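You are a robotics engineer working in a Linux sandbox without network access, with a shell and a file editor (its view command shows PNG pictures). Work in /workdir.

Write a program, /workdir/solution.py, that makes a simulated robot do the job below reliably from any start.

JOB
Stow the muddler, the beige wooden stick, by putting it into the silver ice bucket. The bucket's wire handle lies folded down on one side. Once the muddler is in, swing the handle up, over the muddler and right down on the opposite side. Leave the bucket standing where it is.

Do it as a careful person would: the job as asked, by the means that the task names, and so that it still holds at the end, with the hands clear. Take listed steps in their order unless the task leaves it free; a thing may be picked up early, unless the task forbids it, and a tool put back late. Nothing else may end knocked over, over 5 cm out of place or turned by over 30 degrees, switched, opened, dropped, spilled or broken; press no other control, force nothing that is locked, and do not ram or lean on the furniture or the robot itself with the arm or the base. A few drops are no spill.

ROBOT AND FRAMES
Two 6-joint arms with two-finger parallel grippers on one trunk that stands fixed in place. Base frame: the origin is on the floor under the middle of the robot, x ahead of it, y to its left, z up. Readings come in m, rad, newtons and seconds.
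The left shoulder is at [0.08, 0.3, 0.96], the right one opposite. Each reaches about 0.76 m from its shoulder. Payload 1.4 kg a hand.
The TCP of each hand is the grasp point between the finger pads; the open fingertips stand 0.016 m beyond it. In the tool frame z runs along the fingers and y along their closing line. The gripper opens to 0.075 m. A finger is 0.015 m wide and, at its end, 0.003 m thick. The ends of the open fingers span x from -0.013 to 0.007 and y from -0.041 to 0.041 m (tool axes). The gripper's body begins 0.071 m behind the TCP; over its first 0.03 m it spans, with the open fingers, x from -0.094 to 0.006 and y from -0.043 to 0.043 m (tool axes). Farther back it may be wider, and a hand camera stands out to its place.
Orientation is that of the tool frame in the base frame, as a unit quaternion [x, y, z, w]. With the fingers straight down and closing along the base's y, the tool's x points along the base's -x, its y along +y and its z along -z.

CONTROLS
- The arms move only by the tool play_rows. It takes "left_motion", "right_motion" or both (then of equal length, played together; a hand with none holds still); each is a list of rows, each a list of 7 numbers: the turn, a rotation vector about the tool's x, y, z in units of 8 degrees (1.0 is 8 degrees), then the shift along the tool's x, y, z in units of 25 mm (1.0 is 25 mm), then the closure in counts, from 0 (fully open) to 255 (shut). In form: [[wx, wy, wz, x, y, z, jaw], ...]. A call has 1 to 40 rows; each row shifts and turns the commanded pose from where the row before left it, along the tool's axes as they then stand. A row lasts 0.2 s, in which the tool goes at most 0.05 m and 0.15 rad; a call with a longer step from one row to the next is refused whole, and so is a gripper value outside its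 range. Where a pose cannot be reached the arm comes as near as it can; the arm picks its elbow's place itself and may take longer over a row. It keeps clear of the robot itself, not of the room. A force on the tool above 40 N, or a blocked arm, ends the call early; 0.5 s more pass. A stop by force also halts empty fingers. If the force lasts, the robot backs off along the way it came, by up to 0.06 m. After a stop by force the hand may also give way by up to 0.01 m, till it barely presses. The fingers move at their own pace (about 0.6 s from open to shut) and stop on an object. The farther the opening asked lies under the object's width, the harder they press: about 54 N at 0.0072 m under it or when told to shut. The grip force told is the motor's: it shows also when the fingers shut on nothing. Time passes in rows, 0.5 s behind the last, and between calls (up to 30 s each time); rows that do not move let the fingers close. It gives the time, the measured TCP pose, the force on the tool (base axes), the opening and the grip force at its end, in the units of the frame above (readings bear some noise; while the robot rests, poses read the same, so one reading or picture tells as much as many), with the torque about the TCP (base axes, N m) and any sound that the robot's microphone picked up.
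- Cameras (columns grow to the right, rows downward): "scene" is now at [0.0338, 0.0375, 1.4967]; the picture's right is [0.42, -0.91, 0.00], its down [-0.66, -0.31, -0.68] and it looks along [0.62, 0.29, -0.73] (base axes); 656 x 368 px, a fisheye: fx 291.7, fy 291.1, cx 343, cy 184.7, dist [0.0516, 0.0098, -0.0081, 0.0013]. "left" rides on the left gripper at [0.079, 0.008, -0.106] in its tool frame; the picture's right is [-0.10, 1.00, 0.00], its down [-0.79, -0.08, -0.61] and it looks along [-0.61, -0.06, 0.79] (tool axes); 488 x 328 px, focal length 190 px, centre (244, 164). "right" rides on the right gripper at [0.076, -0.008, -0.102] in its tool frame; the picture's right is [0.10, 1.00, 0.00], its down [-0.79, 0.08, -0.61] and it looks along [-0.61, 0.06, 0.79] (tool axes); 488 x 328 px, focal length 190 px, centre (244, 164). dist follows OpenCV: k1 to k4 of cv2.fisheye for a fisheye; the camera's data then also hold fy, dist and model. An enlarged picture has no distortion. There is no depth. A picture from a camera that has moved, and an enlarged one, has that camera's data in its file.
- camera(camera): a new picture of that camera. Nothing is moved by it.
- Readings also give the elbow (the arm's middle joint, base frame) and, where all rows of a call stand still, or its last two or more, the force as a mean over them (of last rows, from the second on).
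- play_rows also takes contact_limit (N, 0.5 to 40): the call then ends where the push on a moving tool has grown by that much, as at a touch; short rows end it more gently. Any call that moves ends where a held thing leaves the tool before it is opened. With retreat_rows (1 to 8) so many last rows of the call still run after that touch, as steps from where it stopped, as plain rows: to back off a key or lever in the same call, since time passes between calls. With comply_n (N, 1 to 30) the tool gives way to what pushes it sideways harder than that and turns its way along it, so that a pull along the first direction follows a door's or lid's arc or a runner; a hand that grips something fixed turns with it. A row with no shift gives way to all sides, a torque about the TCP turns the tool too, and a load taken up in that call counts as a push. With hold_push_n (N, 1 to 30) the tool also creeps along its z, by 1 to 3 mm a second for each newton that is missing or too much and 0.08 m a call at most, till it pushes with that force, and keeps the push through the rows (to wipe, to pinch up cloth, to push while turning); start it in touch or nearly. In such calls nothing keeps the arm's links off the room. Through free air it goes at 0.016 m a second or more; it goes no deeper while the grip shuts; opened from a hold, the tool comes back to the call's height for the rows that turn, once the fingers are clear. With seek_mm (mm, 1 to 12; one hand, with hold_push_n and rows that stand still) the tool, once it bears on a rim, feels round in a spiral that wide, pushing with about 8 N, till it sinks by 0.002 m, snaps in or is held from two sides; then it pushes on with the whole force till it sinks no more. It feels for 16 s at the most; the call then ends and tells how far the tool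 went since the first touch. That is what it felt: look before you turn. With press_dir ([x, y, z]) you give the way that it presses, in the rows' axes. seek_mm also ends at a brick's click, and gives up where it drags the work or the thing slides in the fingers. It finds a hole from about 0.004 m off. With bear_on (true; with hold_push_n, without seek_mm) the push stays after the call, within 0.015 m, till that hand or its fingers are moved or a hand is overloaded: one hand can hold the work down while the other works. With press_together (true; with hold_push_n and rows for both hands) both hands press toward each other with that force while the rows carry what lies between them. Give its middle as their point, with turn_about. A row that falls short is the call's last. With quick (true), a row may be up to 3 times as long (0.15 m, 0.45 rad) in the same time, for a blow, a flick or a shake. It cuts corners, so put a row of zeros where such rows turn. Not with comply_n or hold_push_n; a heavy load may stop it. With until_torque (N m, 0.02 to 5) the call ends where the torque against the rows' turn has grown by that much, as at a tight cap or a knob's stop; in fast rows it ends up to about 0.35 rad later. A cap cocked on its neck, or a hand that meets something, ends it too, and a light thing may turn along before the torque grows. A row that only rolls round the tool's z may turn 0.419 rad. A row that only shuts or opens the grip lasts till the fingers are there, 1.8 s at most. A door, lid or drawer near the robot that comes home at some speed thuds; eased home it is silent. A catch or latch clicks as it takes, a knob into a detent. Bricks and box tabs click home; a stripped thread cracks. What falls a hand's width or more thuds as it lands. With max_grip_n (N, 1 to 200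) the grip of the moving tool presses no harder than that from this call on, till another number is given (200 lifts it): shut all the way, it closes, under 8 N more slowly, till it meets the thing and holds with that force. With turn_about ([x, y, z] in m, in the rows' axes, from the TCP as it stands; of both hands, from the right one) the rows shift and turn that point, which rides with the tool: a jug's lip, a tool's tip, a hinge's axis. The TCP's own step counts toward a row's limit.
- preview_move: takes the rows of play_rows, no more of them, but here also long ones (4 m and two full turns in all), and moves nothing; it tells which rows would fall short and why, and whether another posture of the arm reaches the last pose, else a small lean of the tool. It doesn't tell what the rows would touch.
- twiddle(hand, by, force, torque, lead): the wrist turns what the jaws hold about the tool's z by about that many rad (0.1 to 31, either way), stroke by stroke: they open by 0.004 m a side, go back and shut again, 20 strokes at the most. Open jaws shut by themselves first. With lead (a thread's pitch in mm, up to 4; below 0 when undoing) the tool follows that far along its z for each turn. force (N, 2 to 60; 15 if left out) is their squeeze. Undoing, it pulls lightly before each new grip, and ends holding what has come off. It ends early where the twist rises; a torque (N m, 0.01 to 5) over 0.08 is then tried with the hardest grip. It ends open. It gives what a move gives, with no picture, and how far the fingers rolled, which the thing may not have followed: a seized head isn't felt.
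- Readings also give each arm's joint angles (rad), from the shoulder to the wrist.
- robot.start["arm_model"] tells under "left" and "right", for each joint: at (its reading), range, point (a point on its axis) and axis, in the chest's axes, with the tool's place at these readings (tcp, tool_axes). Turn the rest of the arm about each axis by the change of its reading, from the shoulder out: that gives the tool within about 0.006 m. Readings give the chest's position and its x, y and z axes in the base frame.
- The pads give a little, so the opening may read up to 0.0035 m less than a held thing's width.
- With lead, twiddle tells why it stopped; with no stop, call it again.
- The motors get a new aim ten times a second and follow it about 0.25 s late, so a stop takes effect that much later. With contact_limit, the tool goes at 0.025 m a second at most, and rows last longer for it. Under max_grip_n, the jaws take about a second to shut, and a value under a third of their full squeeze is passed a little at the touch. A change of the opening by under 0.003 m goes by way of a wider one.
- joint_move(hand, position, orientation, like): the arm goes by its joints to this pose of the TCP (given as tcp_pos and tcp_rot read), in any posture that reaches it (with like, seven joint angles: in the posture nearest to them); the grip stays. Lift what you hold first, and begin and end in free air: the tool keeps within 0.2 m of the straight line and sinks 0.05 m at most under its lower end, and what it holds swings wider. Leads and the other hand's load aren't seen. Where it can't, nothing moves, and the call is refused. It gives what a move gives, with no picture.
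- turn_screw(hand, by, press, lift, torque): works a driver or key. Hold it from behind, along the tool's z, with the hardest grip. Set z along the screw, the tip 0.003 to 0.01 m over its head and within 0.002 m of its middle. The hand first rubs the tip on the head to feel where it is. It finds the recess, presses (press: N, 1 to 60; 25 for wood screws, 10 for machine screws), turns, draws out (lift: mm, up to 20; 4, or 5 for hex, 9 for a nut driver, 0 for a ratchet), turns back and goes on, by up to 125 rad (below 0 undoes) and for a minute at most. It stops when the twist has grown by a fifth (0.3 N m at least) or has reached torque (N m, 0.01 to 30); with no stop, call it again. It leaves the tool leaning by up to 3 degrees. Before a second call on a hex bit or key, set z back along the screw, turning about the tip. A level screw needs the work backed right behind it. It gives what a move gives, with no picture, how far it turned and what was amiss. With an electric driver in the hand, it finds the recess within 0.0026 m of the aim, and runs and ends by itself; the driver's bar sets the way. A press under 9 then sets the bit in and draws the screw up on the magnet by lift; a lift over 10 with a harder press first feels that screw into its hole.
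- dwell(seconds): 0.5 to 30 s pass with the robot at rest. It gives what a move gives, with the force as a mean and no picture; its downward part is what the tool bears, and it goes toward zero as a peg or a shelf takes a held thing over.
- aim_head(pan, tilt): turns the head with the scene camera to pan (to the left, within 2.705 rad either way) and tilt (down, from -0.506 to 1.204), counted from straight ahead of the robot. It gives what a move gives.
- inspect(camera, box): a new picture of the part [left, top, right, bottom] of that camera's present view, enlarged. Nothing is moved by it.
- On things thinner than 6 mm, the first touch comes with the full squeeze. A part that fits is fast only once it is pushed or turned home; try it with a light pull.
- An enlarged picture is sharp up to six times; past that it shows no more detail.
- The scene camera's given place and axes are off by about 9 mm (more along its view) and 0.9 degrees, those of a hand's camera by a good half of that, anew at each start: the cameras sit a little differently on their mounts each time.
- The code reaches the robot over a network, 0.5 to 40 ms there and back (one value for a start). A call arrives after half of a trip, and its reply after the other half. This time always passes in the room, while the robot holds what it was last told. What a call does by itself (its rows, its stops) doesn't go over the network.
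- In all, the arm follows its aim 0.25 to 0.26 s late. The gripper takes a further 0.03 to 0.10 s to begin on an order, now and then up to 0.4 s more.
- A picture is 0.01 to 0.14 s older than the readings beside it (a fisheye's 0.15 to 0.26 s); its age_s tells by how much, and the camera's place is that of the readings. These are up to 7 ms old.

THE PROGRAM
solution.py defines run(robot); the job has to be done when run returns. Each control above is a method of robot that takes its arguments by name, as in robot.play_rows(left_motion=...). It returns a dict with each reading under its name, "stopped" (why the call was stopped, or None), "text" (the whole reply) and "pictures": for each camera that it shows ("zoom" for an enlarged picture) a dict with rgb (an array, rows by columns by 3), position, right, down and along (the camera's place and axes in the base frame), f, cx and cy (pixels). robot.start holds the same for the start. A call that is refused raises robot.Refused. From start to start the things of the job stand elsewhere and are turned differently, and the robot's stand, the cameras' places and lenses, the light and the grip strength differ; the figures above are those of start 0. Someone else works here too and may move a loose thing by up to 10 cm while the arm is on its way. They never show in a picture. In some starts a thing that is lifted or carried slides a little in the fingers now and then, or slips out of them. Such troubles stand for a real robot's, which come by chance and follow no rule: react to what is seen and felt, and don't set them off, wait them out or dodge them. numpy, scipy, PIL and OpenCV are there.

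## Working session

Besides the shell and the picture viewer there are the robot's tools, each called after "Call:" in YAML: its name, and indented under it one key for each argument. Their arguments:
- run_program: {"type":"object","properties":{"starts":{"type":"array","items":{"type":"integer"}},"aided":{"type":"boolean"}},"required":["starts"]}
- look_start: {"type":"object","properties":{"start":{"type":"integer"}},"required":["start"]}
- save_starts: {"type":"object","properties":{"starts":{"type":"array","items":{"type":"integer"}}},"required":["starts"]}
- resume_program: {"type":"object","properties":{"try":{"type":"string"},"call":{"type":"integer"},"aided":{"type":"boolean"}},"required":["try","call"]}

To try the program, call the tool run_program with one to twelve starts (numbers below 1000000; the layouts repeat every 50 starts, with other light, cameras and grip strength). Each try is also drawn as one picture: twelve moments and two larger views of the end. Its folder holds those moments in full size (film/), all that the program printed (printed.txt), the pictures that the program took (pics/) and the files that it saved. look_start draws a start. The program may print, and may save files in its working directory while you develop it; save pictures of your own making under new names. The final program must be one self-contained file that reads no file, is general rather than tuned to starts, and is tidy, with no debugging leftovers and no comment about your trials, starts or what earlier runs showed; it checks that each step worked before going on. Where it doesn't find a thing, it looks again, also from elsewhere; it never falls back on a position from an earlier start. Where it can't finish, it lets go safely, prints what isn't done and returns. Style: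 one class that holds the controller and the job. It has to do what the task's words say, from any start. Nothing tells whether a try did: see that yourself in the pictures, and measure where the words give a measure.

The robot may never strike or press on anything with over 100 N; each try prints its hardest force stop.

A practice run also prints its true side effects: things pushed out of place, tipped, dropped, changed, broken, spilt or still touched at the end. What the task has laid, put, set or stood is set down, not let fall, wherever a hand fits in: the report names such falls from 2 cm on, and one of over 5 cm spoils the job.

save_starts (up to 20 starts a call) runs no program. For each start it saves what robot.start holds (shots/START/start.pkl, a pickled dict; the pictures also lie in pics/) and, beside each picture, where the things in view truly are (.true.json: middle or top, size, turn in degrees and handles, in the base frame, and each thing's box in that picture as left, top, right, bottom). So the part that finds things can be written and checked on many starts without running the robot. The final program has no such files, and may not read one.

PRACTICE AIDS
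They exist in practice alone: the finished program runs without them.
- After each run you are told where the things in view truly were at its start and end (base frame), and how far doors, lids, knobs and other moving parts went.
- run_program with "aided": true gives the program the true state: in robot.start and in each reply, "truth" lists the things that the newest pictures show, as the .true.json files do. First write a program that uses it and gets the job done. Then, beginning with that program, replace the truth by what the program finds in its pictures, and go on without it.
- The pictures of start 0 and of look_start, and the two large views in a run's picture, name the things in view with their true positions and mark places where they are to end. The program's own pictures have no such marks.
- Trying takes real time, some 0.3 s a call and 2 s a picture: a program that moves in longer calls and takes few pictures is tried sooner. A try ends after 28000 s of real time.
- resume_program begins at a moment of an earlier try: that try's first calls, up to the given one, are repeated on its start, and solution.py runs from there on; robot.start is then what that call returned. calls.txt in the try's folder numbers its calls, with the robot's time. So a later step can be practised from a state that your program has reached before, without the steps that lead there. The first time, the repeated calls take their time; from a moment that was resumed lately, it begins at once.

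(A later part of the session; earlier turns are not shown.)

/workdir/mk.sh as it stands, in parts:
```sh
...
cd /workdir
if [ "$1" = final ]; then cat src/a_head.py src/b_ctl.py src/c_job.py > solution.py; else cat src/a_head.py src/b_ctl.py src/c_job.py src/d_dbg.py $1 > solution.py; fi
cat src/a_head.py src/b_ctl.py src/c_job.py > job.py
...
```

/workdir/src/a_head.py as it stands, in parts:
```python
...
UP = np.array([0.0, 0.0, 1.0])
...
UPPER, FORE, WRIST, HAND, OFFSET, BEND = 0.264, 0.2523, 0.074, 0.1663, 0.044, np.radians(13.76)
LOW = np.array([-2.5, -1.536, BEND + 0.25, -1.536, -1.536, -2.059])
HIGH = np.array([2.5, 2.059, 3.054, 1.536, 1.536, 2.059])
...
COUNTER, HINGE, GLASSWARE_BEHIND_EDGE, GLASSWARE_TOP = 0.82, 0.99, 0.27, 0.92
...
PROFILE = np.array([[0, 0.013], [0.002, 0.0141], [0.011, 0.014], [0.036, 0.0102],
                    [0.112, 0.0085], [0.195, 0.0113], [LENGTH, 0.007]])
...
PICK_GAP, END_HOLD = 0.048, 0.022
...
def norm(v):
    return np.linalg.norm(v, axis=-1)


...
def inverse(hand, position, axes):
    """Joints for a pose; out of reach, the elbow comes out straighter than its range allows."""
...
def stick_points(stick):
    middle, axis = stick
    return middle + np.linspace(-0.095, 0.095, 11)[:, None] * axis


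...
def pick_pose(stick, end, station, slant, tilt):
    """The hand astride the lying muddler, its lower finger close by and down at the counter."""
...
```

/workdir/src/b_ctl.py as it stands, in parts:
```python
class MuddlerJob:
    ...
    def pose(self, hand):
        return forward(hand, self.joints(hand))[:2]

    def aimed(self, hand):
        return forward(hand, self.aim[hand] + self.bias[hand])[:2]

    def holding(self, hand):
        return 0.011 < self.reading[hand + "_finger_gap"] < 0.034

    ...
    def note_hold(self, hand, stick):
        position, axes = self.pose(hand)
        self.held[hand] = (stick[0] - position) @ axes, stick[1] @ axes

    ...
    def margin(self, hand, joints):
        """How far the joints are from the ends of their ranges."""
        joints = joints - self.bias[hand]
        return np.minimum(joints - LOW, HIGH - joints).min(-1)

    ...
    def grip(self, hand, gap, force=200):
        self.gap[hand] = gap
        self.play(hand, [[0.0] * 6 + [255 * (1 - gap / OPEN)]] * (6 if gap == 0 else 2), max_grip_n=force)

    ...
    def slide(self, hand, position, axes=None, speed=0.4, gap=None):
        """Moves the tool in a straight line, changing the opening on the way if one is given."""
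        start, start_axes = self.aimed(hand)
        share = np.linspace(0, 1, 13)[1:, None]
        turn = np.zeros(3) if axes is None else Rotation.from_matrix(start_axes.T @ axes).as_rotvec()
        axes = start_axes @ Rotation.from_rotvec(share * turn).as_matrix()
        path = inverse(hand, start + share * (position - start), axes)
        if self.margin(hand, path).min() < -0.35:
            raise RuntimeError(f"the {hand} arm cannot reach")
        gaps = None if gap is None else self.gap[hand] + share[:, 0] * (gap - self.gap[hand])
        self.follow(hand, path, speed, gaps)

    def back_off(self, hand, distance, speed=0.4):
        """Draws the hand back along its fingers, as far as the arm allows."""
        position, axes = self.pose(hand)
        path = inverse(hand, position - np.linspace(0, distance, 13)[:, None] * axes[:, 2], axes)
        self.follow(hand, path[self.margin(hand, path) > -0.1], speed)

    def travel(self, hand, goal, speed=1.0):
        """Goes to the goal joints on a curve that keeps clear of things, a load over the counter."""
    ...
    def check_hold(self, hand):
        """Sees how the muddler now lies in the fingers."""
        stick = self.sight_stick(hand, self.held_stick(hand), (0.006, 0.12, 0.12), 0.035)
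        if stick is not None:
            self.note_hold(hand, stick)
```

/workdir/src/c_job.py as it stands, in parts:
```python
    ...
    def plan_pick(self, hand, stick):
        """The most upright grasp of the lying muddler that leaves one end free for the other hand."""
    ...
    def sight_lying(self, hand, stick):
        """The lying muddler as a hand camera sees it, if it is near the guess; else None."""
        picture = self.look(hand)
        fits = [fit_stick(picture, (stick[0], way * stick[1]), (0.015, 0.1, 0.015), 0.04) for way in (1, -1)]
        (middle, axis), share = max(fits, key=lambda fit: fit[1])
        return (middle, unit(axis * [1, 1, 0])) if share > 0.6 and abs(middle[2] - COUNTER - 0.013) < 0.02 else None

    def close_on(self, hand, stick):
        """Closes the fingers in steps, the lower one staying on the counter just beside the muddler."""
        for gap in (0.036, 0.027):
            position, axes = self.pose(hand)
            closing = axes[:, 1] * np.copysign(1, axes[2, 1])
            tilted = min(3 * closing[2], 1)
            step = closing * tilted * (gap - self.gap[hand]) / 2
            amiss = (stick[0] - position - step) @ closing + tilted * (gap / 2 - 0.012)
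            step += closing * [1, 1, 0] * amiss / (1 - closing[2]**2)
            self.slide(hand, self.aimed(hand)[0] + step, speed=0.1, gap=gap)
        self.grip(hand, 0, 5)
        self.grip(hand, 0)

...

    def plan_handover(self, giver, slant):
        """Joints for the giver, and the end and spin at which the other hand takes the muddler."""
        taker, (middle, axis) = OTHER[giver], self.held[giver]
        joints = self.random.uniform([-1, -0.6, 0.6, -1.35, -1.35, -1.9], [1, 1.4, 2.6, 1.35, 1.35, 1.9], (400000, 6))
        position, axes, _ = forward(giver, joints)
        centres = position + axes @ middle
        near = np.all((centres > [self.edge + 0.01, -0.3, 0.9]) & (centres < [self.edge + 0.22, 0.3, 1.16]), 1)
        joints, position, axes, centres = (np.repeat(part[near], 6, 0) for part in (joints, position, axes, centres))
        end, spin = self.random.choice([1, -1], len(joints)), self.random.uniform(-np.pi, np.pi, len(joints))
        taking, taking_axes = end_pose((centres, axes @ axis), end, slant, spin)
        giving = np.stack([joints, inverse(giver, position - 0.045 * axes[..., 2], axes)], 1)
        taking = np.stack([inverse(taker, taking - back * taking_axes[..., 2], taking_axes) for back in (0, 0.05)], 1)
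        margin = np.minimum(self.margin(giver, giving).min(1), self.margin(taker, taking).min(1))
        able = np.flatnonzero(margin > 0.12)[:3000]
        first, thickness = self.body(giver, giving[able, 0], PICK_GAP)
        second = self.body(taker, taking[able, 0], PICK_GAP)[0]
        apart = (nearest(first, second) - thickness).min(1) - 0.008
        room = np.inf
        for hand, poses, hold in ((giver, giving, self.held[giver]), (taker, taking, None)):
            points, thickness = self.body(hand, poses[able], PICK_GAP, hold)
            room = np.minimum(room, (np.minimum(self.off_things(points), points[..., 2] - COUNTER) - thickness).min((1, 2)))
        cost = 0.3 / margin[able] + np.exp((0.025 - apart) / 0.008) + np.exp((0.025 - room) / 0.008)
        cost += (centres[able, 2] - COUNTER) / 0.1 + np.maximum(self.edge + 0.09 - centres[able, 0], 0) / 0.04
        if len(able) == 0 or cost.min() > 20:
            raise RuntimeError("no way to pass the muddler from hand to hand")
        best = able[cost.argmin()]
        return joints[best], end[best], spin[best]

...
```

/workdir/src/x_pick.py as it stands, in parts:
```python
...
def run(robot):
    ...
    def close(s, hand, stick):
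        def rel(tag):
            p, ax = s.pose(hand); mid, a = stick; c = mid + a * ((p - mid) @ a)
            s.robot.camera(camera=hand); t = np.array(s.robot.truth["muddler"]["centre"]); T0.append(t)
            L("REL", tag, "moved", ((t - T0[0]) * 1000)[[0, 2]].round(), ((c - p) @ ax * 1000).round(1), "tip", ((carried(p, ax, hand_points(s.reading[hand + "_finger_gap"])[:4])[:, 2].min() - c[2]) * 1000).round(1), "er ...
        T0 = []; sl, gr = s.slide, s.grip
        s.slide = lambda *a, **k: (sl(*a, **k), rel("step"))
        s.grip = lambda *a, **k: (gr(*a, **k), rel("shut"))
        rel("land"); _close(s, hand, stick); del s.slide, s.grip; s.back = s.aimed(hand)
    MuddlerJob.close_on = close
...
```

```bash
cd /workdir && python3 - <<'E'
def sub(f,a,b,n=1):
    s=open(f).read(); assert s.count(a)>=1,(f,a); assert n!=1 or s.count(a)==1,(f,a,s.count(a)); open(f,'w').write(s.replace(a,b))
def between(f,a,b,new):
    s=open(f).read(); i=s.index(a); j=s.index(b,i) if b else len(s); open(f,'w').write(s[:i]+new+s[j:])
A,B,C,D='src/a_head.py','src/b_ctl.py','src/c_job.py','src/d_dbg.py'
sub(A,"BEND + 0.25","BEND + 0.32")
sub(B,"min() < -0.35:","min() < -0.2:")
between(C,'    def close_on(','    def plan_handover(','''    def come_astride(self, hand, stick, plan):
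        """Lowers the open hand over the muddler, looking at it on the way in case it is moved.

        Gives the muddler as last seen, and whether the hand got down around it.
        """
        self.grip(hand, PICK_GAP)
        for height in (0.05, 0.028, 0.0):
            position, axes, rising = pick_pose(stick, *plan)
            if self.margin(hand, inverse(hand, position, axes)) < -0.05:
                return stick, False
            if height == 0.05:
                self.travel(hand, inverse(hand, position + rising * height, axes))
            elif height:
                self.slide(hand, position + rising * height, axes, 0.3)
            else:
                self.slide(hand, position - UP * (0.003 + 0.016 * abs(axes[2, 1])), axes, 0.2)
            expected, stick = stick, self.sight_lying(hand, stick)
            if stick is None or norm(stick_points(stick) - stick_points(expected)).max() > 0.008 + 0.3 * height:
                return stick, False
        return stick, True

    def close_on(self, hand, stick):
        """Shuts slowly and in one go, as the muddler rolls; a tilted hand sinks with its lower fingertip."""
        position, axes = self.pose(hand)
        closing = axes[:, 1]
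        sinking = UP * abs(closing[2]) * (PICK_GAP / 2 - PROFILE[:, 1].min())
        amiss = (stick[0] - position + sinking) @ closing
        centring = closing * [1, 1, 0] * amiss / (1 - closing[2]**2)
        self.slide(hand, self.aimed(hand)[0] + centring - 0.4 * sinking, speed=0.1)
        self.grip(hand, 0, 5)
        self.grip(hand, 0)

    def pick(self, hand, stick):
        """Lifts the muddler from the counter."""
        for _ in range(3):
            plan = self.plan_pick(hand, stick)[1]
            if plan is None:
                raise RuntimeError("the muddler lies out of reach")
            stick, astride = self.come_astride(hand, stick, plan)
            if astride:
                self.close_on(hand, stick)
                if self.holding(hand):
                    self.note_hold(hand, stick)
                    self.slide(hand, self.pose(hand)[0] + 0.05 * UP - 0.02 * self.pose(hand)[1][:, 2], speed=0.3)
                    self.check_hold(hand)
                    return
                self.grip(hand, PICK_GAP)
            if self.pose(hand)[0][2] < COUNTER + 0.045:
                self.back_off(hand, 0.05)
            if stick is None:
                break
        raise RuntimeError("the muddler could not be picked up")

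''')
X='src/x_pick.py'
sub(X,"        rel(\"land\"); _close(s, hand, stick); del s.slide, s.grip; s.back = s.aimed(hand)","        try: rel(\"land\"); _close(s, hand, stick); s.back = s.aimed(hand)\n        finally: del s.slide, s.grip")
sub(X,"(gr(*a, **k), rel(\"shut\"))","(gr(*a, **k), len(a) == 2 and rel(\"shut\"))")
E
./mk.sh src/x_pick.py
```

```text
(no output)
```

Call:
run_program:
  starts: [13,31,14]
  aided: true

```text
start 13: the program ran to its end; ended at 226 s after 111 calls; force stops 0; side effects: none; picture: runs/024_start13/film.png
truly, at the start (base frame, m): muddler middle [0.693, -0.204, 0.834], turned 116.0 degrees; ice bucket middle [0.615, 0.057, 0.915], turned -110.0 degrees; ice bucket handle middle [0.555, 0.079, 0.987], turned to 93.0 degrees (shut 93.0, open -93.0); jigger middle [0.83, -0.285, 0.864], turned -90.0 degrees; top tool unit drawer middle [0.78, -0.172, 0.692], slid to 0.0 (shut 0.0, open 0.475)
truly, at the end (base frame, m): muddler middle [0.753, -0.116, 0.833], turned 111.0 degrees; ice bucket middle [0.615, 0.057, 0.915], turned -110.0 degrees; ice bucket handle middle [0.555, 0.079, 0.987], turned to 93.0 degrees (shut 93.0, open -93.0); tumbler middle [0.845, -0.4, 0.866], turned -90.0 degrees; shot glass middle [0.835, 0.48, 0.85], turned -90.0 degrees; jigger middle [0.83, -0.285, 0.864], turned -90.0 degrees; shot glass middle [0.835, 0.56, 0.85], turned -90.0 degrees; tumbler middle [0.857, -0.52, 0.866], turned -90.0 degrees
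truly, parts that move: ice bucket handle turns from 93 (shut) to -93 (open) degrees: 93 at the start, 93 to 93 on the way, 93 at the end; top tool unit drawer slides from 0 (shut) to 475 (open) mm: 0 at the start, 0 to 0 on the way, 0 at the end; second tool unit drawer slides from 0 (shut) to 475 (open) mm: 0 at the start, 0 to 0 on the way, 0 at the end; third tool unit drawer slides from 0 (shut) to 475 (open) mm: 0 at the start, 0 to 0 on the way, 0 at the end

start 31: the program ran to its end; ended at 278 s after 129 calls; force stops 0; side effects: none; picture: runs/024_start31/film.png
truly, at the start (base frame, m): muddler middle [0.732, -0.173, 0.834], turned -108.0 degrees; ice bucket middle [0.652, 0.087, 0.915], turned 62.0 degrees; top tool unit drawer middle [0.78, -0.222, 0.692], slid to 0.0 (shut 0.0, open 0.475); jigger middle [0.83, -0.335, 0.864], turned -90.0 degrees
truly, at the end (base frame, m): muddler middle [0.794, -0.209, 0.834], turned -103.0 degrees; ice bucket middle [0.652, 0.087, 0.915], turned 62.0 degrees; ice bucket handle middle [0.708, 0.056, 0.987], turned to 93.0 degrees (shut 93.0, open -93.0); shot glass middle [0.835, 0.43, 0.85], turned -90.0 degrees; shot glass middle [0.835, 0.51, 0.85], turned -90.0 degrees; jigger middle [0.83, -0.335, 0.864], turned -90.0 degrees; tumbler middle [0.845, -0.45, 0.866], turned -90.0 degrees
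truly, parts that move: top tool unit drawer slides from 0 (shut) to 475 (open) mm: 0 at the start, 0 to 0 on the way, 0 at the end; ice bucket handle turns from 93 (shut) to -93 (open) degrees: 93 at the start, 93 to 93 on the way, 93 at the end; second tool unit drawer slides from 0 (shut) to 475 (open) mm: 0 at the start, 0 to 0 on the way, 0 at the end; third tool unit drawer slides from 0 (shut) to 475 (open) mm: 0 at the start, 0 to 0 on the way, 0 at the end

start 14: the program ran to its end; ended at 272 s after 130 calls; force stops 0; side effects: none; picture: runs/024_start14/film.png
truly, at the start (base frame, m): muddler middle [0.676, -0.216, 0.834], turned 117.0 degrees; ice bucket middle [0.615, 0.03, 0.915], turned -165.0 degrees; ice bucket handle middle [0.599, 0.092, 0.987], turned to 93.0 degrees (shut 93.0, open -93.0); jigger middle [0.83, -0.335, 0.864], turned -90.0 degrees; top tool unit drawer middle [0.78, -0.222, 0.692], slid to 0.0 (shut 0.0, open 0.475); bar spoon middle [0.805, -0.135, 0.824], turned -88.0 degrees
truly, at the end (base frame, m): muddler middle [0.754, -0.144, 0.832], turned 118.0 degrees; ice bucket middle [0.615, 0.03, 0.915], turned -165.0 degrees; ice bucket handle middle [0.599, 0.092, 0.987], turned to 93.0 degrees (shut 93.0, open -93.0); jigger middle [0.83, -0.335, 0.864], turned -90.0 degrees; shot glass middle [0.835, 0.43, 0.85], turned -90.0 degrees; tumbler middle [0.845, -0.45, 0.866], turned -90.0 degrees; shot glass middle [0.835, 0.51, 0.85], turned -90.0 degrees
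truly, parts that move: ice bucket handle turns from 93 (shut) to -93 (open) degrees: 93 at the start, 93 to 93 on the way, 93 at the end; top tool unit drawer slides from 0 (shut) to 475 (open) mm: 0 at the start, 0 to 0 on the way, 0 at the end; second tool unit drawer slides from 0 (shut) to 475 (open) mm: 0 at the start, 0 to 0 on the way, 0 at the end; third tool unit drawer slides from 0 (shut) to 475 (open) mm: 0 at the start, 0 to 0 on the way, 0 at the end
```

```bash
cd /workdir && for s in 13 31 14; do echo == $s; grep -E "REL|RESULT|Error" runs/024_start$s/log.txt | sed -e 's/- find_muddler.*true/true/' -e 's/^ *//' -e 's/  */ /g' -e 's/REL //' -e 's/array//g' | cut -c1-100; done
```

```text
== 13
RESULT 0 the muddler could not be picked up
land moved [0. 0.] [ 3.6 -10.4 19.3] tip -8.4 err [ 7.5 -0.5 19. ] gap 0.0482
step moved [0. 0.] [ 3.3 -11.4 18.2] tip -8.7 err [12. 0.9 23.4] gap 0.0477
shut moved [4. 0.] [ 2.5 -3. 14.1] tip -6.8 err [ 9. -0. 14.6] gap 0.0167
RESULT 40 ok (([-0.0107, 0.0008, 0.0187]), ([-0.9851, 0.0021, 0.1719]))
land moved [0. 0.] [ 4. -9.7 21.4] tip -8.6 err [ 7.1 -0.9 19.2] gap 0.0478
step moved [0. 0.] [ 3.5 -12. 18.9] tip -8.8 err [10.9 -0.2 24.1] gap 0.0478
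shut moved [38. -3.] [ 2.3 5.5 12. ] tip -8.6 err [ 4. -0.1 6.8] gap 0.0001
land moved [0. 0.] [ 2.1 -9.1 22.5] tip -7.9 err [ 5.8 -1.3 19.7] gap 0.0473
step moved [0. 0.] [ 1.8 -11.2 19.8] tip -8.5 err [ 8.8 -0.6 24.2] gap 0.0473
shut moved [53. 3.] [ 0.9 2.9 10. ] tip -8.0 err [5.9 1.1 7.3] gap 0.0001
RESULT 45 the muddler could not be picked up
land moved [0. 0.] [ 0. -10.2 22.8] tip -8.2 err [ 6.9 -1.8 20.8] gap 0.0476
step moved [0. 0.] [ 0.1 -12.4 20.4] tip -8.1 err [ 9. -1.5 26.3] gap 0.0476
shut moved [4. 0.] [ 0.1 -4.2 14.1] tip -6.7 err [ 8.7 -0.1 16. ] gap 0.0183
RESULT 50 ok (([ 0.0286, -0.0006, 0.0147]), ([-0.9979, 0.041 , 0.0507]))
== 31
land moved [0. 0.] [11.7 5.1 15.9] tip -9.6 err [ 3.9 2.8 16. ] gap 0.0481
step moved [0. 0.] [11.2 6.7 15.1] tip -9.6 err [ 4.9 3.1 20.1] gap 0.0481
shut moved [5. 0.] [ 7.4 4.4 10. ] tip -7.0 err [ 6.7 2.7 13.6] gap 0.0175
RESULT 0 ok (([-0.019 , 0.0008, 0.0313]), ([-0.8066, 0.0135, 0.591 ]))
land moved [0. 0.] [ 9.7 6.4 19.5] tip -9.6 err [ 4.9 4.3 19.2] gap 0.0485
step moved [0. 0.] [ 9. 8.5 17.9] tip -9.6 err [ 6.3 5.1 23.7] gap 0.0485
shut moved [ 9. -1.] [ 5.3 7.4 10.5] tip -6.0 err [10.2 2.4 16.7] gap 0.0172
RESULT 40 ok (([-0.0183, 0.0004, 0.0284]), ([-0.8973, 0.0133, 0.4413]))
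land moved [0. 0.] [ 7.3 4.9 25.1] tip -8.9 err [ 3. 7.6 19.7] gap 0.048
step moved [0. 0.] [ 6.1 9.5 20.8] tip -8.8 err [ 3.5 8.8 24.8] gap 0.048
shut moved [7. 0.] [ 3.3 6.2 11.5] tip -6.8 err [ 6.7 2.6 15.7] gap 0.0176
RESULT 45 ok (([-0.0267, 0.0006, 0.0254]), ([-0.96 , 0.0029, 0.2801]))
land moved [0. 0.] [-0.6 -8.4 25.8] tip -7.6 err [ 4.2 5.7 22.2] gap 0.0476
step moved [0. 0.] [ -0.7 -11.6 22.2] tip -7.5 err [ 5.9 6.6 27.7] gap 0.0476
shut moved [10. -1.] [-0.4 -6. 15.5] tip -4.2 err [ 7.2 4.4 19.2] gap 0.0175
RESULT 50 ok (([0.0188, 0.0007, 0.0212]), ([ 0.9993, -0.0229, 0.0278]))
== 14
land moved [0. 0.] [-3.9 3. 20.7] tip -4.1 err [ 0.3 -0.9 17.6] gap 0.0485
step moved [0. 0.] [-4.5 3.2 21.5] tip -3.3 err [ 1.4 -1.5 20.9] gap 0.0485
shut moved [5. 0.] [-3. 6.4 15.2] tip -2.8 err [ 5.1 2.2 16. ] gap 0.0179
RESULT 0 a move of the right arm failed: the muddler slipped out of the fingers
land moved [0. 0.] [ 4.1 -5.3 21.5] tip -9.8 err [ 4.6 -2.6 16.4] gap 0.048
step moved [0. 0.] [ 3.9 -6.7 20.3] tip -9.8 err [ 4. -3.5 20.9] gap 0.048
shut moved [13. -1.] [ 2.3 -11.2 11.4] tip -3.2 err [10.9 2.5 17. ] gap 0.0165
RESULT 40 a move of the right arm failed: the muddler slipped out of the fingers
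land moved [0. 0.] [ 4.4 -6.7 22.8] tip -9.6 err [ 5.7 -2.1 18.3] gap 0.048
step moved [0. 0.] [ 4. -7.5 21.1] tip -10.1 err [ 5.1 -3.7 22.6] gap 0.0478
shut moved [38. 1.] [ 1.8 -1.4 9.9] tip -5.1 err [ 6.6 1.3 10.3] gap 0.0001
land moved [0. 0.] [-0.3 9.3 22.8] tip -7.6 err [ 6.8 1.5 19.5] gap 0.0479
step moved [0. 0.] [-0.3 8.6 21.9] tip -8.7 err [ 6.6 1.6 23.3] gap 0.0479
shut moved [1. 0.] [-0.2 1.9 15. ] tip -7.1 err [ 6.8 2.1 13.7] gap 0.0171
RESULT 45 ok (([-0.0215, 0.0006, 0.0148]), ([0.9997, 0.0133, 0.0182]))
land moved [0. 0.] [-0.2 5.9 28.1] tip -8.3 err [ 4.3 -1.6 18.5] gap 0.0482
step moved [0. 0.] [-0.3 10.7 21.5] tip -8.7 err [ 5.8 -3.4 23.5] gap 0.0482
shut moved [2. 0.] [-0.2 3.5 14.4] tip -6.7 err [ 5.6 -0.8 13.4] gap 0.0174
RESULT 50 ok (([-0.024 , 0.0007, 0.0136]), ([0.9996, 0.0048, 0.0266]))
```

```bash
cd /workdir; ls; cat mk.sh; wc -l src/*.py; cat src/a_head.py
```

```text
__pycache__
brief.py
cal.py
exp.py
fits.pkl
job.py
kin.py
lagfit.py
lagsim.py
look13.py
look13b.py
mk.sh
mont.py
mot.py
o.png
o.txt
off.py
pics
plan.py
plan2.py
plan3.py
rec.py
runs
shots
solution.py
src
src_v1
start0
summ.py
t.py
vis.py
#!/bin/bash
cd /workdir
if [ "$1" = final ]; then cat src/a_head.py src/b_ctl.py src/c_job.py > solution.py; else cat src/a_head.py src/b_ctl.py src/c_job.py src/d_dbg.py $1 > solution.py; fi
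cat src/a_head.py src/b_ctl.py src/c_job.py > job.py
python3 -m py_compile solution.py
  493 src/a_head.py
  349 src/b_ctl.py
  375 src/c_job.py
  104 src/d_dbg.py
   34 src/x_pick.py
 1355 total
"""Stows the muddler in the ice bucket, then swings the bucket's wire handle over to the other side.

The right hand lifts the muddler and passes it to the left, which holds it by one end and leans it
into the bucket. A fingertip then raises the handle, and a light pinch carries it over and down.
"""
import cv2
import numpy as np
from scipy import ndimage
from scipy.spatial.transform import Rotation

UP = np.array([0.0, 0.0, 1.0])
SIDE = {"left": 1, "right": -1}
OTHER = {"left": "right", "right": "left"}

# The arm: link lengths, joint ranges, and how far friction makes each joint trail its command.
UPPER, FORE, WRIST, HAND, OFFSET, BEND = 0.264, 0.2523, 0.074, 0.1663, 0.044, np.radians(13.76)
LOW = np.array([-2.5, -1.536, BEND + 0.32, -1.536, -1.536, -2.059])
HIGH = np.array([2.5, 2.059, 3.054, 1.536, 1.536, 2.059])
LAG = np.array([0.004, 0.012, 0.008, 0.009, 0.006, 0.005])
BIAS_SPREAD = np.array([0.012, 0.012, 0.012, 0.035, 0.025, 0.05])

# The gripper, in tool axes. FINGER_END is the outline of a finger's end, y counted from its pad.
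OPEN, TIP = 0.075, 0.016
LENS = np.array([0.079, 0.0, -0.106])
FINGER_END = np.array([[0.006, 0, TIP], [0.006, 0.0028, TIP], [-0.005, 0, TIP],
                       [-0.045, 0, -0.025], [0.007, 0, -0.025], [0.007, 0.0125, -0.025]])
FINGER_ROOT = np.array([[-0.045, 0, -0.025], [0.007, 0, -0.025], [0.007, 0.014, -0.025],
                        [0.007, 0.025, -0.045], [0.007, 0.025, -0.085], [0.007, 0, -0.085],
                        [-0.094, 0, -0.06]])

# The things. Heights of the bucket's parts count from the handle's hinge.
COUNTER, HINGE, GLASSWARE_BEHIND_EDGE, GLASSWARE_TOP = 0.82, 0.99, 0.27, 0.92
RIM_RADIUS, RIM_TOP, BASE_RADIUS, BASE, WALL_SLOPE = 0.092, 0.0195, 0.0797, -0.168, 0.05
WIRE_RADIUS, FOLDED = 0.101, np.radians(93)
LENGTH = 0.205
PROFILE = np.array([[0, 0.013], [0.002, 0.0141], [0.011, 0.014], [0.036, 0.0102],
                    [0.112, 0.0085], [0.195, 0.0113], [LENGTH, 0.007]])

# How the work is done. The muddler's foot goes near the far wall, so that its top stays under the handle.
PICK_GAP, END_HOLD = 0.048, 0.022
FOOT_OUT, OVER_ICE, ON_FLOOR = 0.06, 0.868, 0.826
SWING = np.radians([103, 93, 82, 73, 64, 55, 48, 32, 16, 0, -15, -30, -42, -52, -60, -68])
PINCH_AT = np.radians(49)


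# ------------------------------------------------------------------------------------ geometry

def dot(a, b):
    return np.sum(a * b, axis=-1)


def norm(v):
    return np.linalg.norm(v, axis=-1)


def unit(v):
    return v / (norm(v)[..., None] + 1e-12)


def level(azimuth):
    """The level unit vector of an azimuth."""
    return np.stack([np.cos(azimuth), np.sin(azimuth), np.zeros(np.shape(azimuth))], -1)


def turned(a, b, angle):
    """Vector a turned by an angle toward b, which is square to it."""
    return a * np.cos(angle)[..., None] + b * np.sin(angle)[..., None]


def axes_from(x, z):
    return np.stack([x, np.cross(z, x), z], -1)


def pointing(yaw, pitch, roll):
    """Tool axes by pitch below level; at roll 0 the hand camera is underneath."""
    z, x = turned(level(yaw), -UP, pitch), turned(-UP, -level(yaw), pitch)
    return axes_from(turned(x, np.cross(z, x), roll), z)


def around(axis, spin):
    """Axes whose z is the given one, spun about it from the lie in which x is nearest to down."""
    x = unit(axis * axis[..., 2:] - UP)
    return axes_from(turned(x, np.cross(axis, x), spin), axis)


def held_as(slant):
    """Tool axes, in the axes of a stick that points that far from the fingers toward the camera."""
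    zero = np.zeros(np.shape(slant))
    return axes_from(np.stack([np.cos(slant), zero, np.sin(slant)], -1),
                     np.stack([-np.sin(slant), zero, np.cos(slant)], -1))


def combinations(*ranges):
    return [values.ravel() for values in np.meshgrid(*ranges, indexing="ij")]


def degrees(first, last, step):
    return np.radians(np.arange(first, last + 0.1, step))


def carried(position, axes, points):
    """Points given in tool axes, in the base frame, for one pose or many."""
    return position[..., None, :] + points @ np.swapaxes(axes, -1, -2)


def forward(hand, joints):
    """TCP, tool axes and the places of elbow and wrist joints."""
    base, shoulder, elbow, pitch, yaw, roll = np.moveaxis(joints, -1, 0)
    ahead, total = level(base), shoulder + elbow + pitch
    at_elbow = [0.06, 0.3 * SIDE[hand], 0.96] + 0.02 * ahead + UPPER * turned(UP, ahead, shoulder)
    at_pitch = at_elbow + FORE * turned(UP, ahead, shoulder + elbow - BEND)
    at_yaw = at_pitch + WRIST * turned(UP, ahead, total)
    z, x = turned(turned(UP, ahead, total), np.cross(UP, ahead), yaw), turned(ahead, -UP, total)
    x = turned(x, np.cross(z, x), roll)
    return at_yaw + HAND * z + OFFSET * x, axes_from(x, z), (at_elbow, at_pitch, at_yaw)


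def inverse(hand, position, axes):
    """Joints for a pose; out of reach, the elbow comes out straighter than its range allows."""
    x, z = axes[..., 0], axes[..., 2]
    wrist = position - HAND * z - OFFSET * x - [0.06, 0.3 * SIDE[hand], 0.96]
    base = np.arctan2(wrist[..., 1], wrist[..., 0])
    ahead = level(base)
    yaw = np.arcsin(np.clip(dot(z, np.cross(UP, ahead)), -1, 1))
    total = (np.arctan2(dot(z, ahead), z[..., 2]) + np.pi / 2) % (2 * np.pi) - np.pi / 2
    out, up = dot(wrist, ahead) - 0.02 - WRIST * np.sin(total), wrist[..., 2] - WRIST * np.cos(total)
    bend = np.arccos(np.clip((out**2 + up**2 - UPPER**2 - FORE**2) / (2 * UPPER * FORE), -1, 1))
    shoulder = np.arctan2(out, up) - np.arctan2(FORE * np.sin(bend), UPPER + FORE * np.cos(bend))
    unrolled = turned(ahead, -UP, total)
    roll = np.arctan2(dot(np.cross(unrolled, x), z), dot(unrolled, x))
    return np.stack(np.broadcast_arrays(base, shoulder, bend + BEND, total - shoulder - bend - BEND,
                                        yaw, roll), -1)


def hand_points(gap):
    """Points that outline a hand with its camera, in tool axes; the first four are the fingertips."""
    points = [(x, side * (gap / 2 + 0.002), TIP) for x in (-0.005, 0.006) for side in (-1, 1)]
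    for z, flank, thickness in ((0.004, -0.016, 0.006), (-0.012, -0.032, 0.009), (-0.033, -0.055, 0.018),
                                (-0.05, -0.08, 0.024), (-0.07, -0.094, 0.024)):
        points += [(x, side * (gap / 2 + thickness), z) for side in (-1, 1)
                   for x in np.linspace(flank, 0.007, int(-flank / 0.025) + 2)]
    points += [(x, y, z) for x in (-0.094, -0.06, -0.027, 0.007) for y in (-0.044, 0, 0.044)
               for z in (-0.072, -0.1)]
    points += [(x - OFFSET, y, z) for x, y, _ in 0.03 * level(degrees(0, 300, 60)) for z in (-0.13, -0.17)]
    points += [(x, 0, -0.113) for x in (0.02, 0.04, 0.06)]
    points += [(0.086 + x, y, z - 0.115) for x, z, _ in 0.016 * level(degrees(0, 270, 90))
               for y in (-0.018, 0.018)]
    return np.array(points)


def stick_points(stick):
    middle, axis = stick
    return middle + np.linspace(-0.095, 0.095, 11)[:, None] * axis


def nearest(points, others):
    """The distance from each point to the nearest of the others."""
    squares = dot(points, points)[..., None] - 2 * points @ np.swapaxes(others, -1, -2)
    return np.sqrt(np.maximum((squares + dot(others, others)[..., None, :]).min(-1), 0))


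def wire_points(side, tilt, along):
    """Points of the handle from the hinge's middle, and its direction there; tilt 0 is upright."""
    hinge, apex = np.cross(UP, level(side)), turned(UP, level(side), tilt)
    return WIRE_RADIUS * turned(apex, hinge, along), turned(hinge, -apex, along)


def pick_pose(stick, end, station, slant, tilt):
    """The hand astride the lying muddler, its lower finger close by and down at the counter."""
    free = np.multiply.outer(end, stick[1])
    frame = around(free, tilt + np.pi * (slant > 0))
    axes, rising = frame @ held_as(slant), frame[..., 0] * np.sign(frame[..., 2:, 0])
    position = stick[0] + free * station[..., None]
    lowest = carried(position, axes, hand_points(PICK_GAP)[:12])[..., 2].min(-1) - (stick[0][2] - 0.013)
    return position - rising * (lowest / rising[..., 2])[..., None], axes, rising


def end_pose(stick, end, slant, spin):
    """The hand that pinches one end of the muddler."""
    free = stick[1] * end[..., None]
    return stick[0] + free * (LENGTH / 2 - END_HOLD), around(-free, spin) @ held_as(slant)


def entry_pose(hold, share, azimuth, spin, first_lean, last_lean):
    """The hand, from the hinge's middle, a share of the way on which it leans the muddler into the bucket."""
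    middle, axis = hold
    axis = axis * np.sign(middle @ axis)
    down = turned(-UP, level(azimuth), first_lean + (last_lean - first_lean) * share)
    axes = around(down, spin) @ around(axis, np.array(0.0)).T
    foot = level(azimuth) * np.interp(share, [0, 0.8], [-0.03, FOOT_OUT])[..., None]
    foot = foot + UP * (np.interp(share, [0, 0.8, 1], [HINGE + 0.055, OVER_ICE, ON_FLOOR]) - HINGE)[..., None]
    return foot - axes @ (middle + axis * LENGTH / 2), axes


def handle_gap(tilt):
    return np.interp(tilt, np.radians([50, 80]), [0.012, 0.06]) * (tilt > PINCH_AT)


def handle_pose(side, along, flip, tilt, roll, skew):
    """The hand, from the hinge's middle, with the wire on its lower fingertip or, later, in its pinch.

    roll turns it about the wire from pointing at the hinge's middle, skew about its closing line.
    """
    below = np.maximum(tilt - FOLDED, 0)
    point, tangent = wire_points(side, tilt - below, along)
    inward, onward = -unit(point), turned(-level(side), UP, tilt - below)
    fingers, closing = turned(inward, -onward, roll), turned(onward, inward, roll)
    z = turned(fingers, tangent, skew)
    x = flip * np.cross(closing, z)
    corner = TIP * z + x * (0.0005 + 0.0055 * np.clip(3 * dot(x, fingers), -1, 1))[..., None] - 0.0055 * fingers
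    deeper = np.interp(tilt, np.radians([55, 73]), [1, 0])[..., None]
    wire = corner + deeper * (0.002 * z - 0.004 * x - corner)
    wire = wire - closing * np.maximum(handle_gap(tilt) / 2 - 0.002, 0)[..., None]
    return point - wire - UP * (WIRE_RADIUS * below)[..., None], axes_from(x, z)


# -------------------------------------------------------------------------------------- vision

def project(picture, points):
    x, y, z = (dot(points - picture["position"], picture[name]) for name in ("right", "down", "along"))
    scale = 1 / np.maximum(z, 1e-3)
    if "dist" in picture:
        off_axis = np.hypot(x, y) + 1e-9
        angle = np.arctan2(off_axis, z)
        scale = angle * np.polyval([*picture["dist"][::-1], 1], angle**2) / off_axis
    return np.stack([picture["cx"] + picture["f"] * x * scale,
                     picture["cy"] + picture.get("fy", picture["f"]) * y * scale], -1)


def rays(picture, pixels):
    x = (pixels[:, :1] - picture["cx"]) / picture["f"]
    y = (pixels[:, 1:] - picture["cy"]) / picture.get("fy", picture["f"])
    z = 1.0
    if "dist" in picture:
        angle = bent = np.hypot(x, y) + 1e-9
        for _ in range(8):
            angle = bent / np.polyval([*picture["dist"][::-1], 1], angle**2)
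        z = bent / np.tan(angle)
    return unit(x * picture["right"] + y * picture["down"] + z * picture["along"])


def sample(image, pixels):
    return ndimage.map_coordinates(image, [pixels[..., 1] - 0.5, pixels[..., 0] - 0.5], order=1, cval=np.nan)


def brightness(picture):
    """Log brightness, blank where the camera's own gripper is in the way."""
    grey = picture["rgb"].astype(np.float32).mean(-1)
    image = np.log(ndimage.gaussian_filter(grey, 0.6) + 0.25 * np.percentile(grey, 90) + 1)
    return np.where(picture.get("gripper", False), np.nan, image)


def white_point(picture):
    """The camera's colour cast, from a picture that is mostly counter."""
    colours = ndimage.uniform_filter(picture["rgb"].astype(np.float32), (5, 5, 1)).reshape(-1, 3)
    colours = colours[colours.max(1) < 245]
    colours = colours[colours.mean(1) >= np.percentile(colours.mean(1), 65)]
    return np.median(colours / colours.mean(1, keepdims=True), 0)


def best_offsets(response, steps, width):
    """For each row the place and height of its highest peak, nearer ones preferred."""
    response = np.nan_to_num(response)
    at = np.clip((response * np.exp(-0.5 * (steps / width)**2)).argmax(1), 1, len(steps) - 2)
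    before, peak, after = (response[np.arange(len(at)), at + k] for k in (-1, 0, 1))
    fine = np.clip(0.5 * (after - before) / np.maximum(2 * peak - before - after, 1e-6), -1, 1)
    return steps[at] + fine * (steps[1] - steps[0]), np.where((before > 0) & (after > 0), peak, 0)


def fingertip_shift(picture, position, axes, gap):
    """How far the hand camera is from its given place, judged by the fingertips; None if unclear."""
    image, corner = brightness(picture), np.array([30, 16])
    tips, pixels = [], []
    for side in (-1, 1):
        finger = carried(position, axes, (FINGER_END + [0, gap / 2, 0]) * [1, side, 1])
        outline = project(picture, finger)
        outline = np.round((outline - outline[0] + corner - 0.5) * 16).astype(np.int32)
        pattern = cv2.fillConvexPoly(np.full((64, 60), 255, np.uint8), cv2.convexHull(outline), 0, cv2.LINE_AA, 4)
        match = cv2.matchTemplate(image.astype(np.float32), pattern.astype(np.float32), cv2.TM_CCOEFF_NORMED)
        _, likeness, _, at = cv2.minMaxLoc(match)
        if likeness < 0.8:
            return None
        tips.append(finger[0])
        pixels.append(at + corner)
    sight = rays(picture, np.array(pixels, float))
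    across = np.eye(3) - sight[:, :, None] * sight[:, None]
    lens = np.linalg.solve(across.sum(0), np.einsum("nij,nj->i", across, tips))
    miss = norm(np.einsum("nij,nj->ni", across, tips - lens)).max()
    shift = (lens - picture["position"]) @ axes
    return shift if miss < 0.002 and norm(shift) < 0.025 else None


def rim_outline(eye, count):
    """The rim's points and their normals, which lead from the dark inside to the bright outside."""
    out = level(np.arange(count) * 2 * np.pi / count)
    points = RIM_RADIUS * out + RIM_TOP * UP
    return points, unit(np.cross(points - eye, np.cross(UP, out)))


def wall_outline(eye):
    """Points and normals of the wall's two sides and of the base's near edge."""
    cone = BASE_RADIUS + WALL_SLOPE * (eye[2] - BASE)
    if norm(eye[:2]) < cone + 0.03:
        return np.zeros((0, 3)), np.zeros((0, 3))
    facing, half = np.arctan2(eye[1], eye[0]), np.arccos(cone / norm(eye[:2]))
    side, rise = combinations([-1, 1], np.linspace(0.01, 0.13, 14))
    out, near = level(facing + side * half), level(facing + np.linspace(-0.85, 0.85, 20) * half)
    wall = out * (BASE_RADIUS + WALL_SLOPE * rise)[:, None] + UP * (BASE + rise)[:, None]
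    base = near * BASE_RADIUS + UP * BASE
    return np.vstack([wall, base]), np.vstack([out, unit(np.cross(base - eye, np.cross(UP, near)))])


def behind_bucket(eye, points):
    way = points + np.linspace(0.003, 0.2, 50)[:, None, None] * unit(eye - points)
    height = way[..., 2]
    return ((height < RIM_TOP + 0.002) & (norm(way[..., :2]) < np.where(height > 0.006, 0.096, 0.089))).any(0)


def likeliest_bucket(picture, centres):
    """Of many places for the hinge's middle, the one whose rim shows the most contrast."""
    image = brightness(picture)
    points, normals = rim_outline(picture["position"] - centres.mean(0), 48)
    inside, outside = (sample(image, project(picture, centres[:, None] + points + way * normals))
                       for way in (-0.004, 0.004))
    return centres[np.clip(np.nan_to_num(outside - inside), -0.3, 0.45).mean(1).argmax()]


def fit_bucket(picture, expected, spread, start, side=None):
    """Fits rim, wall and folded handle to the picture's edges.

    Gives the shift and turn from the expected place, their covariance and the rim's share that fits.
    """
    image, change, prior = brightness(picture), np.r_[start - expected, 0, 0, 0], np.linalg.inv(spread)
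    coarse = 6 if picture["f"] < 400 else 12
    for width in np.r_[np.geomspace(coarse, 1.5, 6), 1.5, 1.5]:
        centre, tilt = expected + change[:3], Rotation.from_rotvec(change[3:]).as_matrix()
        eye = (picture["position"] - centre) @ tilt
        parts = [rim_outline(eye, 120), wall_outline(eye)]
        if side is not None:
            wire, direction = wire_points(side, FOLDED, degrees(-78, 78, 3))
            shown = ~behind_bucket(eye, wire)
            parts.append((wire[shown], unit(np.cross(wire - eye, direction))[shown]))
        kind = np.concatenate([np.full(len(part[0]), k) for k, part in enumerate(parts)])
        points, normals = (np.vstack(column) @ tilt.T for column in zip(*parts))
        pixel = norm(centre + points - picture["position"]) / picture["f"]
        steps = np.arange(-round(2 * width + 7), round(2 * width + 7) + 0.1, 0.5)
        across = (centre + points)[:, None] + normals[:, None] * (pixel[:, None] * steps)[..., None]
        cuts = sample(image, project(picture, across))
        response = np.roll(cuts, -2, 1) - np.roll(cuts, 2, 1)
        response[kind == 1] = 3 * np.abs(response[kind == 1])
        for i in np.flatnonzero(kind == 2):
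            half = round(0.004 / pixel[i] + 2)
            core = ndimage.uniform_filter1d(np.nan_to_num(cuts[i], nan=9), half | 1)
            response[i] = np.minimum(np.roll(cuts[i], half), np.roll(cuts[i], -half)) - core
        response[:, np.abs(steps) > 2 * width] = 0
        offsets, strength = best_offsets(response, steps, width)
        trust = np.clip(strength / 0.25, 0, 1) * np.where(kind == 0, 1, 0.6)
        slopes, step = np.hstack([normals, np.cross(points, normals)]) / pixel[:, None], np.zeros(6)
        for _ in range(4):
            weights = trust / (1 + ((offsets - slopes @ step) / (0.45 * width))**2) / 3
            information = slopes.T @ (slopes * weights[:, None]) + prior
            step = np.linalg.solve(information, slopes.T @ (weights * offsets) - prior @ change)
        change += step
    shown = (kind == 0) & np.isfinite(cuts[:, len(steps) // 2])
    fitting = shown & (trust > 0.15) & (np.abs(offsets - slopes @ step) < 1.2)
    return change, np.linalg.inv(information), fitting.sum() / max(shown.sum(), 50)


def wire_evidence(picture, centre, turn):
    """For every second degree around the bucket: 1 where folded wire shows, -1 where none does."""
    out, tilt = level(degrees(0, 358, 2)), Rotation.from_rotvec(turn).as_matrix()
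    eye, points = (picture["position"] - centre) @ tilt, WIRE_RADIUS * out - 0.003 * UP
    normals = unit(np.cross(points - eye, np.cross(UP, out)))
    across = points[:, None] + normals[:, None] * np.linspace(-0.004, 0.004, 17)[:, None]
    cuts = sample(brightness(picture), project(picture, centre + across @ tilt.T))
    roughness = np.abs(cuts[:, :-4] + cuts[:, 4:] - 2 * cuts[:, 2:-2]).mean(1)
    return np.where(behind_bucket(eye, points), 0, np.nan_to_num(np.clip(roughness / 0.06 - 1, -1, 1)))


def handle_side(evidence):
    """The azimuth of the half circle that best matches the evidence of wire, and the agreement."""
    azimuths = degrees(0, 358, 2)
    inside = np.clip(np.cos(azimuths[:, None] - azimuths) * 15 + 0.5, -1, 1)
    agreement = inside @ evidence / (np.abs(evidence).sum() + 1e-9)
    best = agreement > agreement.max() - 0.01
    return np.angle(np.exp(1j * azimuths[best]).sum()), agreement.max()


def counter_edge(picture, bucket):
    """How far ahead the counter begins, found where its bright slab meets the dark cabinet."""
    x, y = np.meshgrid(bucket[0] + np.arange(-0.3, 0, 0.003), np.linspace(-0.3, 0.3, 60))
    pixels = project(picture, np.stack([x, y, np.full(x.shape, COUNTER - 0.035)], -1))
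    profile = np.median(np.nan_to_num(sample(picture["rgb"].mean(-1), pixels)), 0)
    return x[0, 3 + np.argmax(profile[6:] - profile[:-6])]


def wood_patches(picture):
    """Numbered patches of the colour of wood, and an image of how warm each pixel's colour is."""
    colours = ndimage.gaussian_filter(picture["rgb"] / picture["white"], (0.7, 0.7, 0))
    red, green, blue = np.moveaxis(colours, -1, 0)
    hue = (green - blue) / np.maximum(red - blue, 1)
    wood = ((red - blue) / (red + 12) > 0.3) & (hue > 0.3) & (hue < 0.8)
    return ndimage.label(ndimage.binary_opening(wood))[0], red - blue


def patch_outline(patch, warmth):
    """The edge of the patches to a fraction of a pixel."""
    found = [np.zeros((0, 2))]
    for contour in cv2.findContours(patch.astype(np.uint8), cv2.RETR_EXTERNAL, cv2.CHAIN_APPROX_NONE)[0]:
        edge = ndimage.gaussian_filter1d(contour[:, 0] + 0.5, 1.5, axis=0, mode="wrap")
        normals = unit(np.roll(edge, -1, 0) - np.roll(edge, 1, 0))[:, ::-1] * [-1, 1]
        steps = np.arange(-4, 4.1, 0.5)
        cuts = sample(warmth, edge[:, None] + normals[:, None] * steps[:, None])
        offsets, strength = best_offsets(cuts[:, :-2] - cuts[:, 2:], steps[1:-1], 3)
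        found.append((edge + normals * offsets[:, None])[strength > 0])
    return np.vstack(found)


def misses(eye, sight, middle, axis):
    """The angle by which each ray passes the muddler's surface; below 0 where it goes through."""
    offset = eye - middle + axis * LENGTH / 2
    along, toward = (sight @ axis)[:, None], (sight @ offset)[:, None]

    def distance(depth):
        station = offset @ axis + depth * along
        radius = np.sqrt(np.maximum(offset @ offset + 2 * depth * toward + depth**2 - station**2, 0))
        return np.maximum(radius - np.interp(station, *PROFILE.T), np.maximum(-station, station - LENGTH))

    span = norm(stick_points((middle, axis)) - eye)
    depths, step = np.linspace(span.min() - 0.03, span.max() + 0.03, 60, retstep=True)
    depth = depths[distance(depths).argmin(1)]
    return distance(depth[:, None] + np.linspace(-step, step, 15)).min(1) / depth


def fit_stick(picture, stick, spread, reach):
    """Fits the muddler (middle, axis from head to tail) to the wood within reach of that guess.

    spread is the guess's uncertainty in place, heading and slope. Gives it with the share that fits.
    """
    labels, warmth = wood_patches(picture)
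    near, guess = np.zeros(labels.shape, np.uint8), stick_points(stick)
    for pixel, depth in zip(project(picture, guess), norm(guess - picture["position"])):
        cv2.circle(near, tuple(np.clip(pixel, -9999, 9999).astype(int)), int(picture["f"] * reach / depth), 1, -1)
    sizes, overlaps = np.bincount(labels.ravel()), np.bincount(labels.ravel(), near.ravel())
    overlaps[0] = 0
    wanted = (overlaps > max(30, 0.04 * overlaps.max())) & (overlaps > 0.3 * sizes)
    edge = patch_outline(wanted[labels], warmth)
    blocked = np.zeros(labels.shape) + picture.get("gripper", 0)
    blocked[:3] = blocked[-3:] = blocked[:, :3] = blocked[:, -3:] = 1
    edge = edge[sample(blocked, edge) == 0]
    if len(edge) < 40:
        return stick, 0.0
    sight = rays(picture, edge[::max(1, len(edge) // 150)])
    sideways = unit(np.cross(stick[1], UP + [0.01, 0.02, 0]))
    upward = np.cross(sideways, stick[1])

    def placed(change):
        return stick[0] + change[:3], unit(stick[1] + change[3] * sideways + change[4] * upward)

    def off_axis(change):
        middle, axis = placed(change)
        return sight @ unit(np.cross(middle - picture["position"], axis)) * picture["f"]

    def off_surface(change):
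        return misses(picture["position"], sight, *placed(change)) * picture["f"]

    prior, fits = 1 / np.array([spread[0]] * 3 + list(spread[1:]))**2, []
    for centring_steps in (0, 3):
        change = np.zeros(5)
        for number, width in enumerate(np.geomspace(0.2 * picture["f"], 1, 18)):
            errors = off_axis if number < centring_steps else off_surface
            error = errors(change)
            slopes = np.stack([(errors(change + h) - error) / h.sum() for h in np.diag([3e-4] * 3 + [3e-3] * 2)], 1)
            weights = 1 / ((1 + (error / width)**2) * max(0.3 * width, 2))**2
            change -= np.linalg.solve(slopes.T @ (slopes * weights[:, None]) + np.diag(prior),
                                      slopes.T @ (weights * error) + prior * change)
        fits.append((placed(change), float(np.mean(np.abs(off_surface(change)) < 1))))
    return max(fits, key=lambda fit: fit[1])


def lying_sticks(picture):
    """Long narrow patches of wood, taken to lie on the counter, the likeliest first."""
    labels, found = wood_patches(picture)[0], []
    for number in np.flatnonzero(np.bincount(labels.ravel()) > 40)[1:]:
        sight = rays(picture, np.argwhere(labels == number)[:, ::-1] + 0.5)
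        if sight[:, 2].max() > -0.2:
            continue
        points = picture["position"] + sight * (COUNTER + 0.013 - picture["position"][2]) / sight[:, 2:]
        axes = np.linalg.svd(points - points.mean(0), full_matrices=False)[2]
        length, width, _ = np.ptp(points @ axes.T, axis=0)
        if 0.09 < length < 0.28 and width < 0.05 and norm(points.mean(0)[:2]) < 1.1:
            found.append((abs(length - LENGTH), (points.mean(0), axes[0])))
    return [stick for _, stick in sorted(found, key=lambda entry: entry[0])]
```

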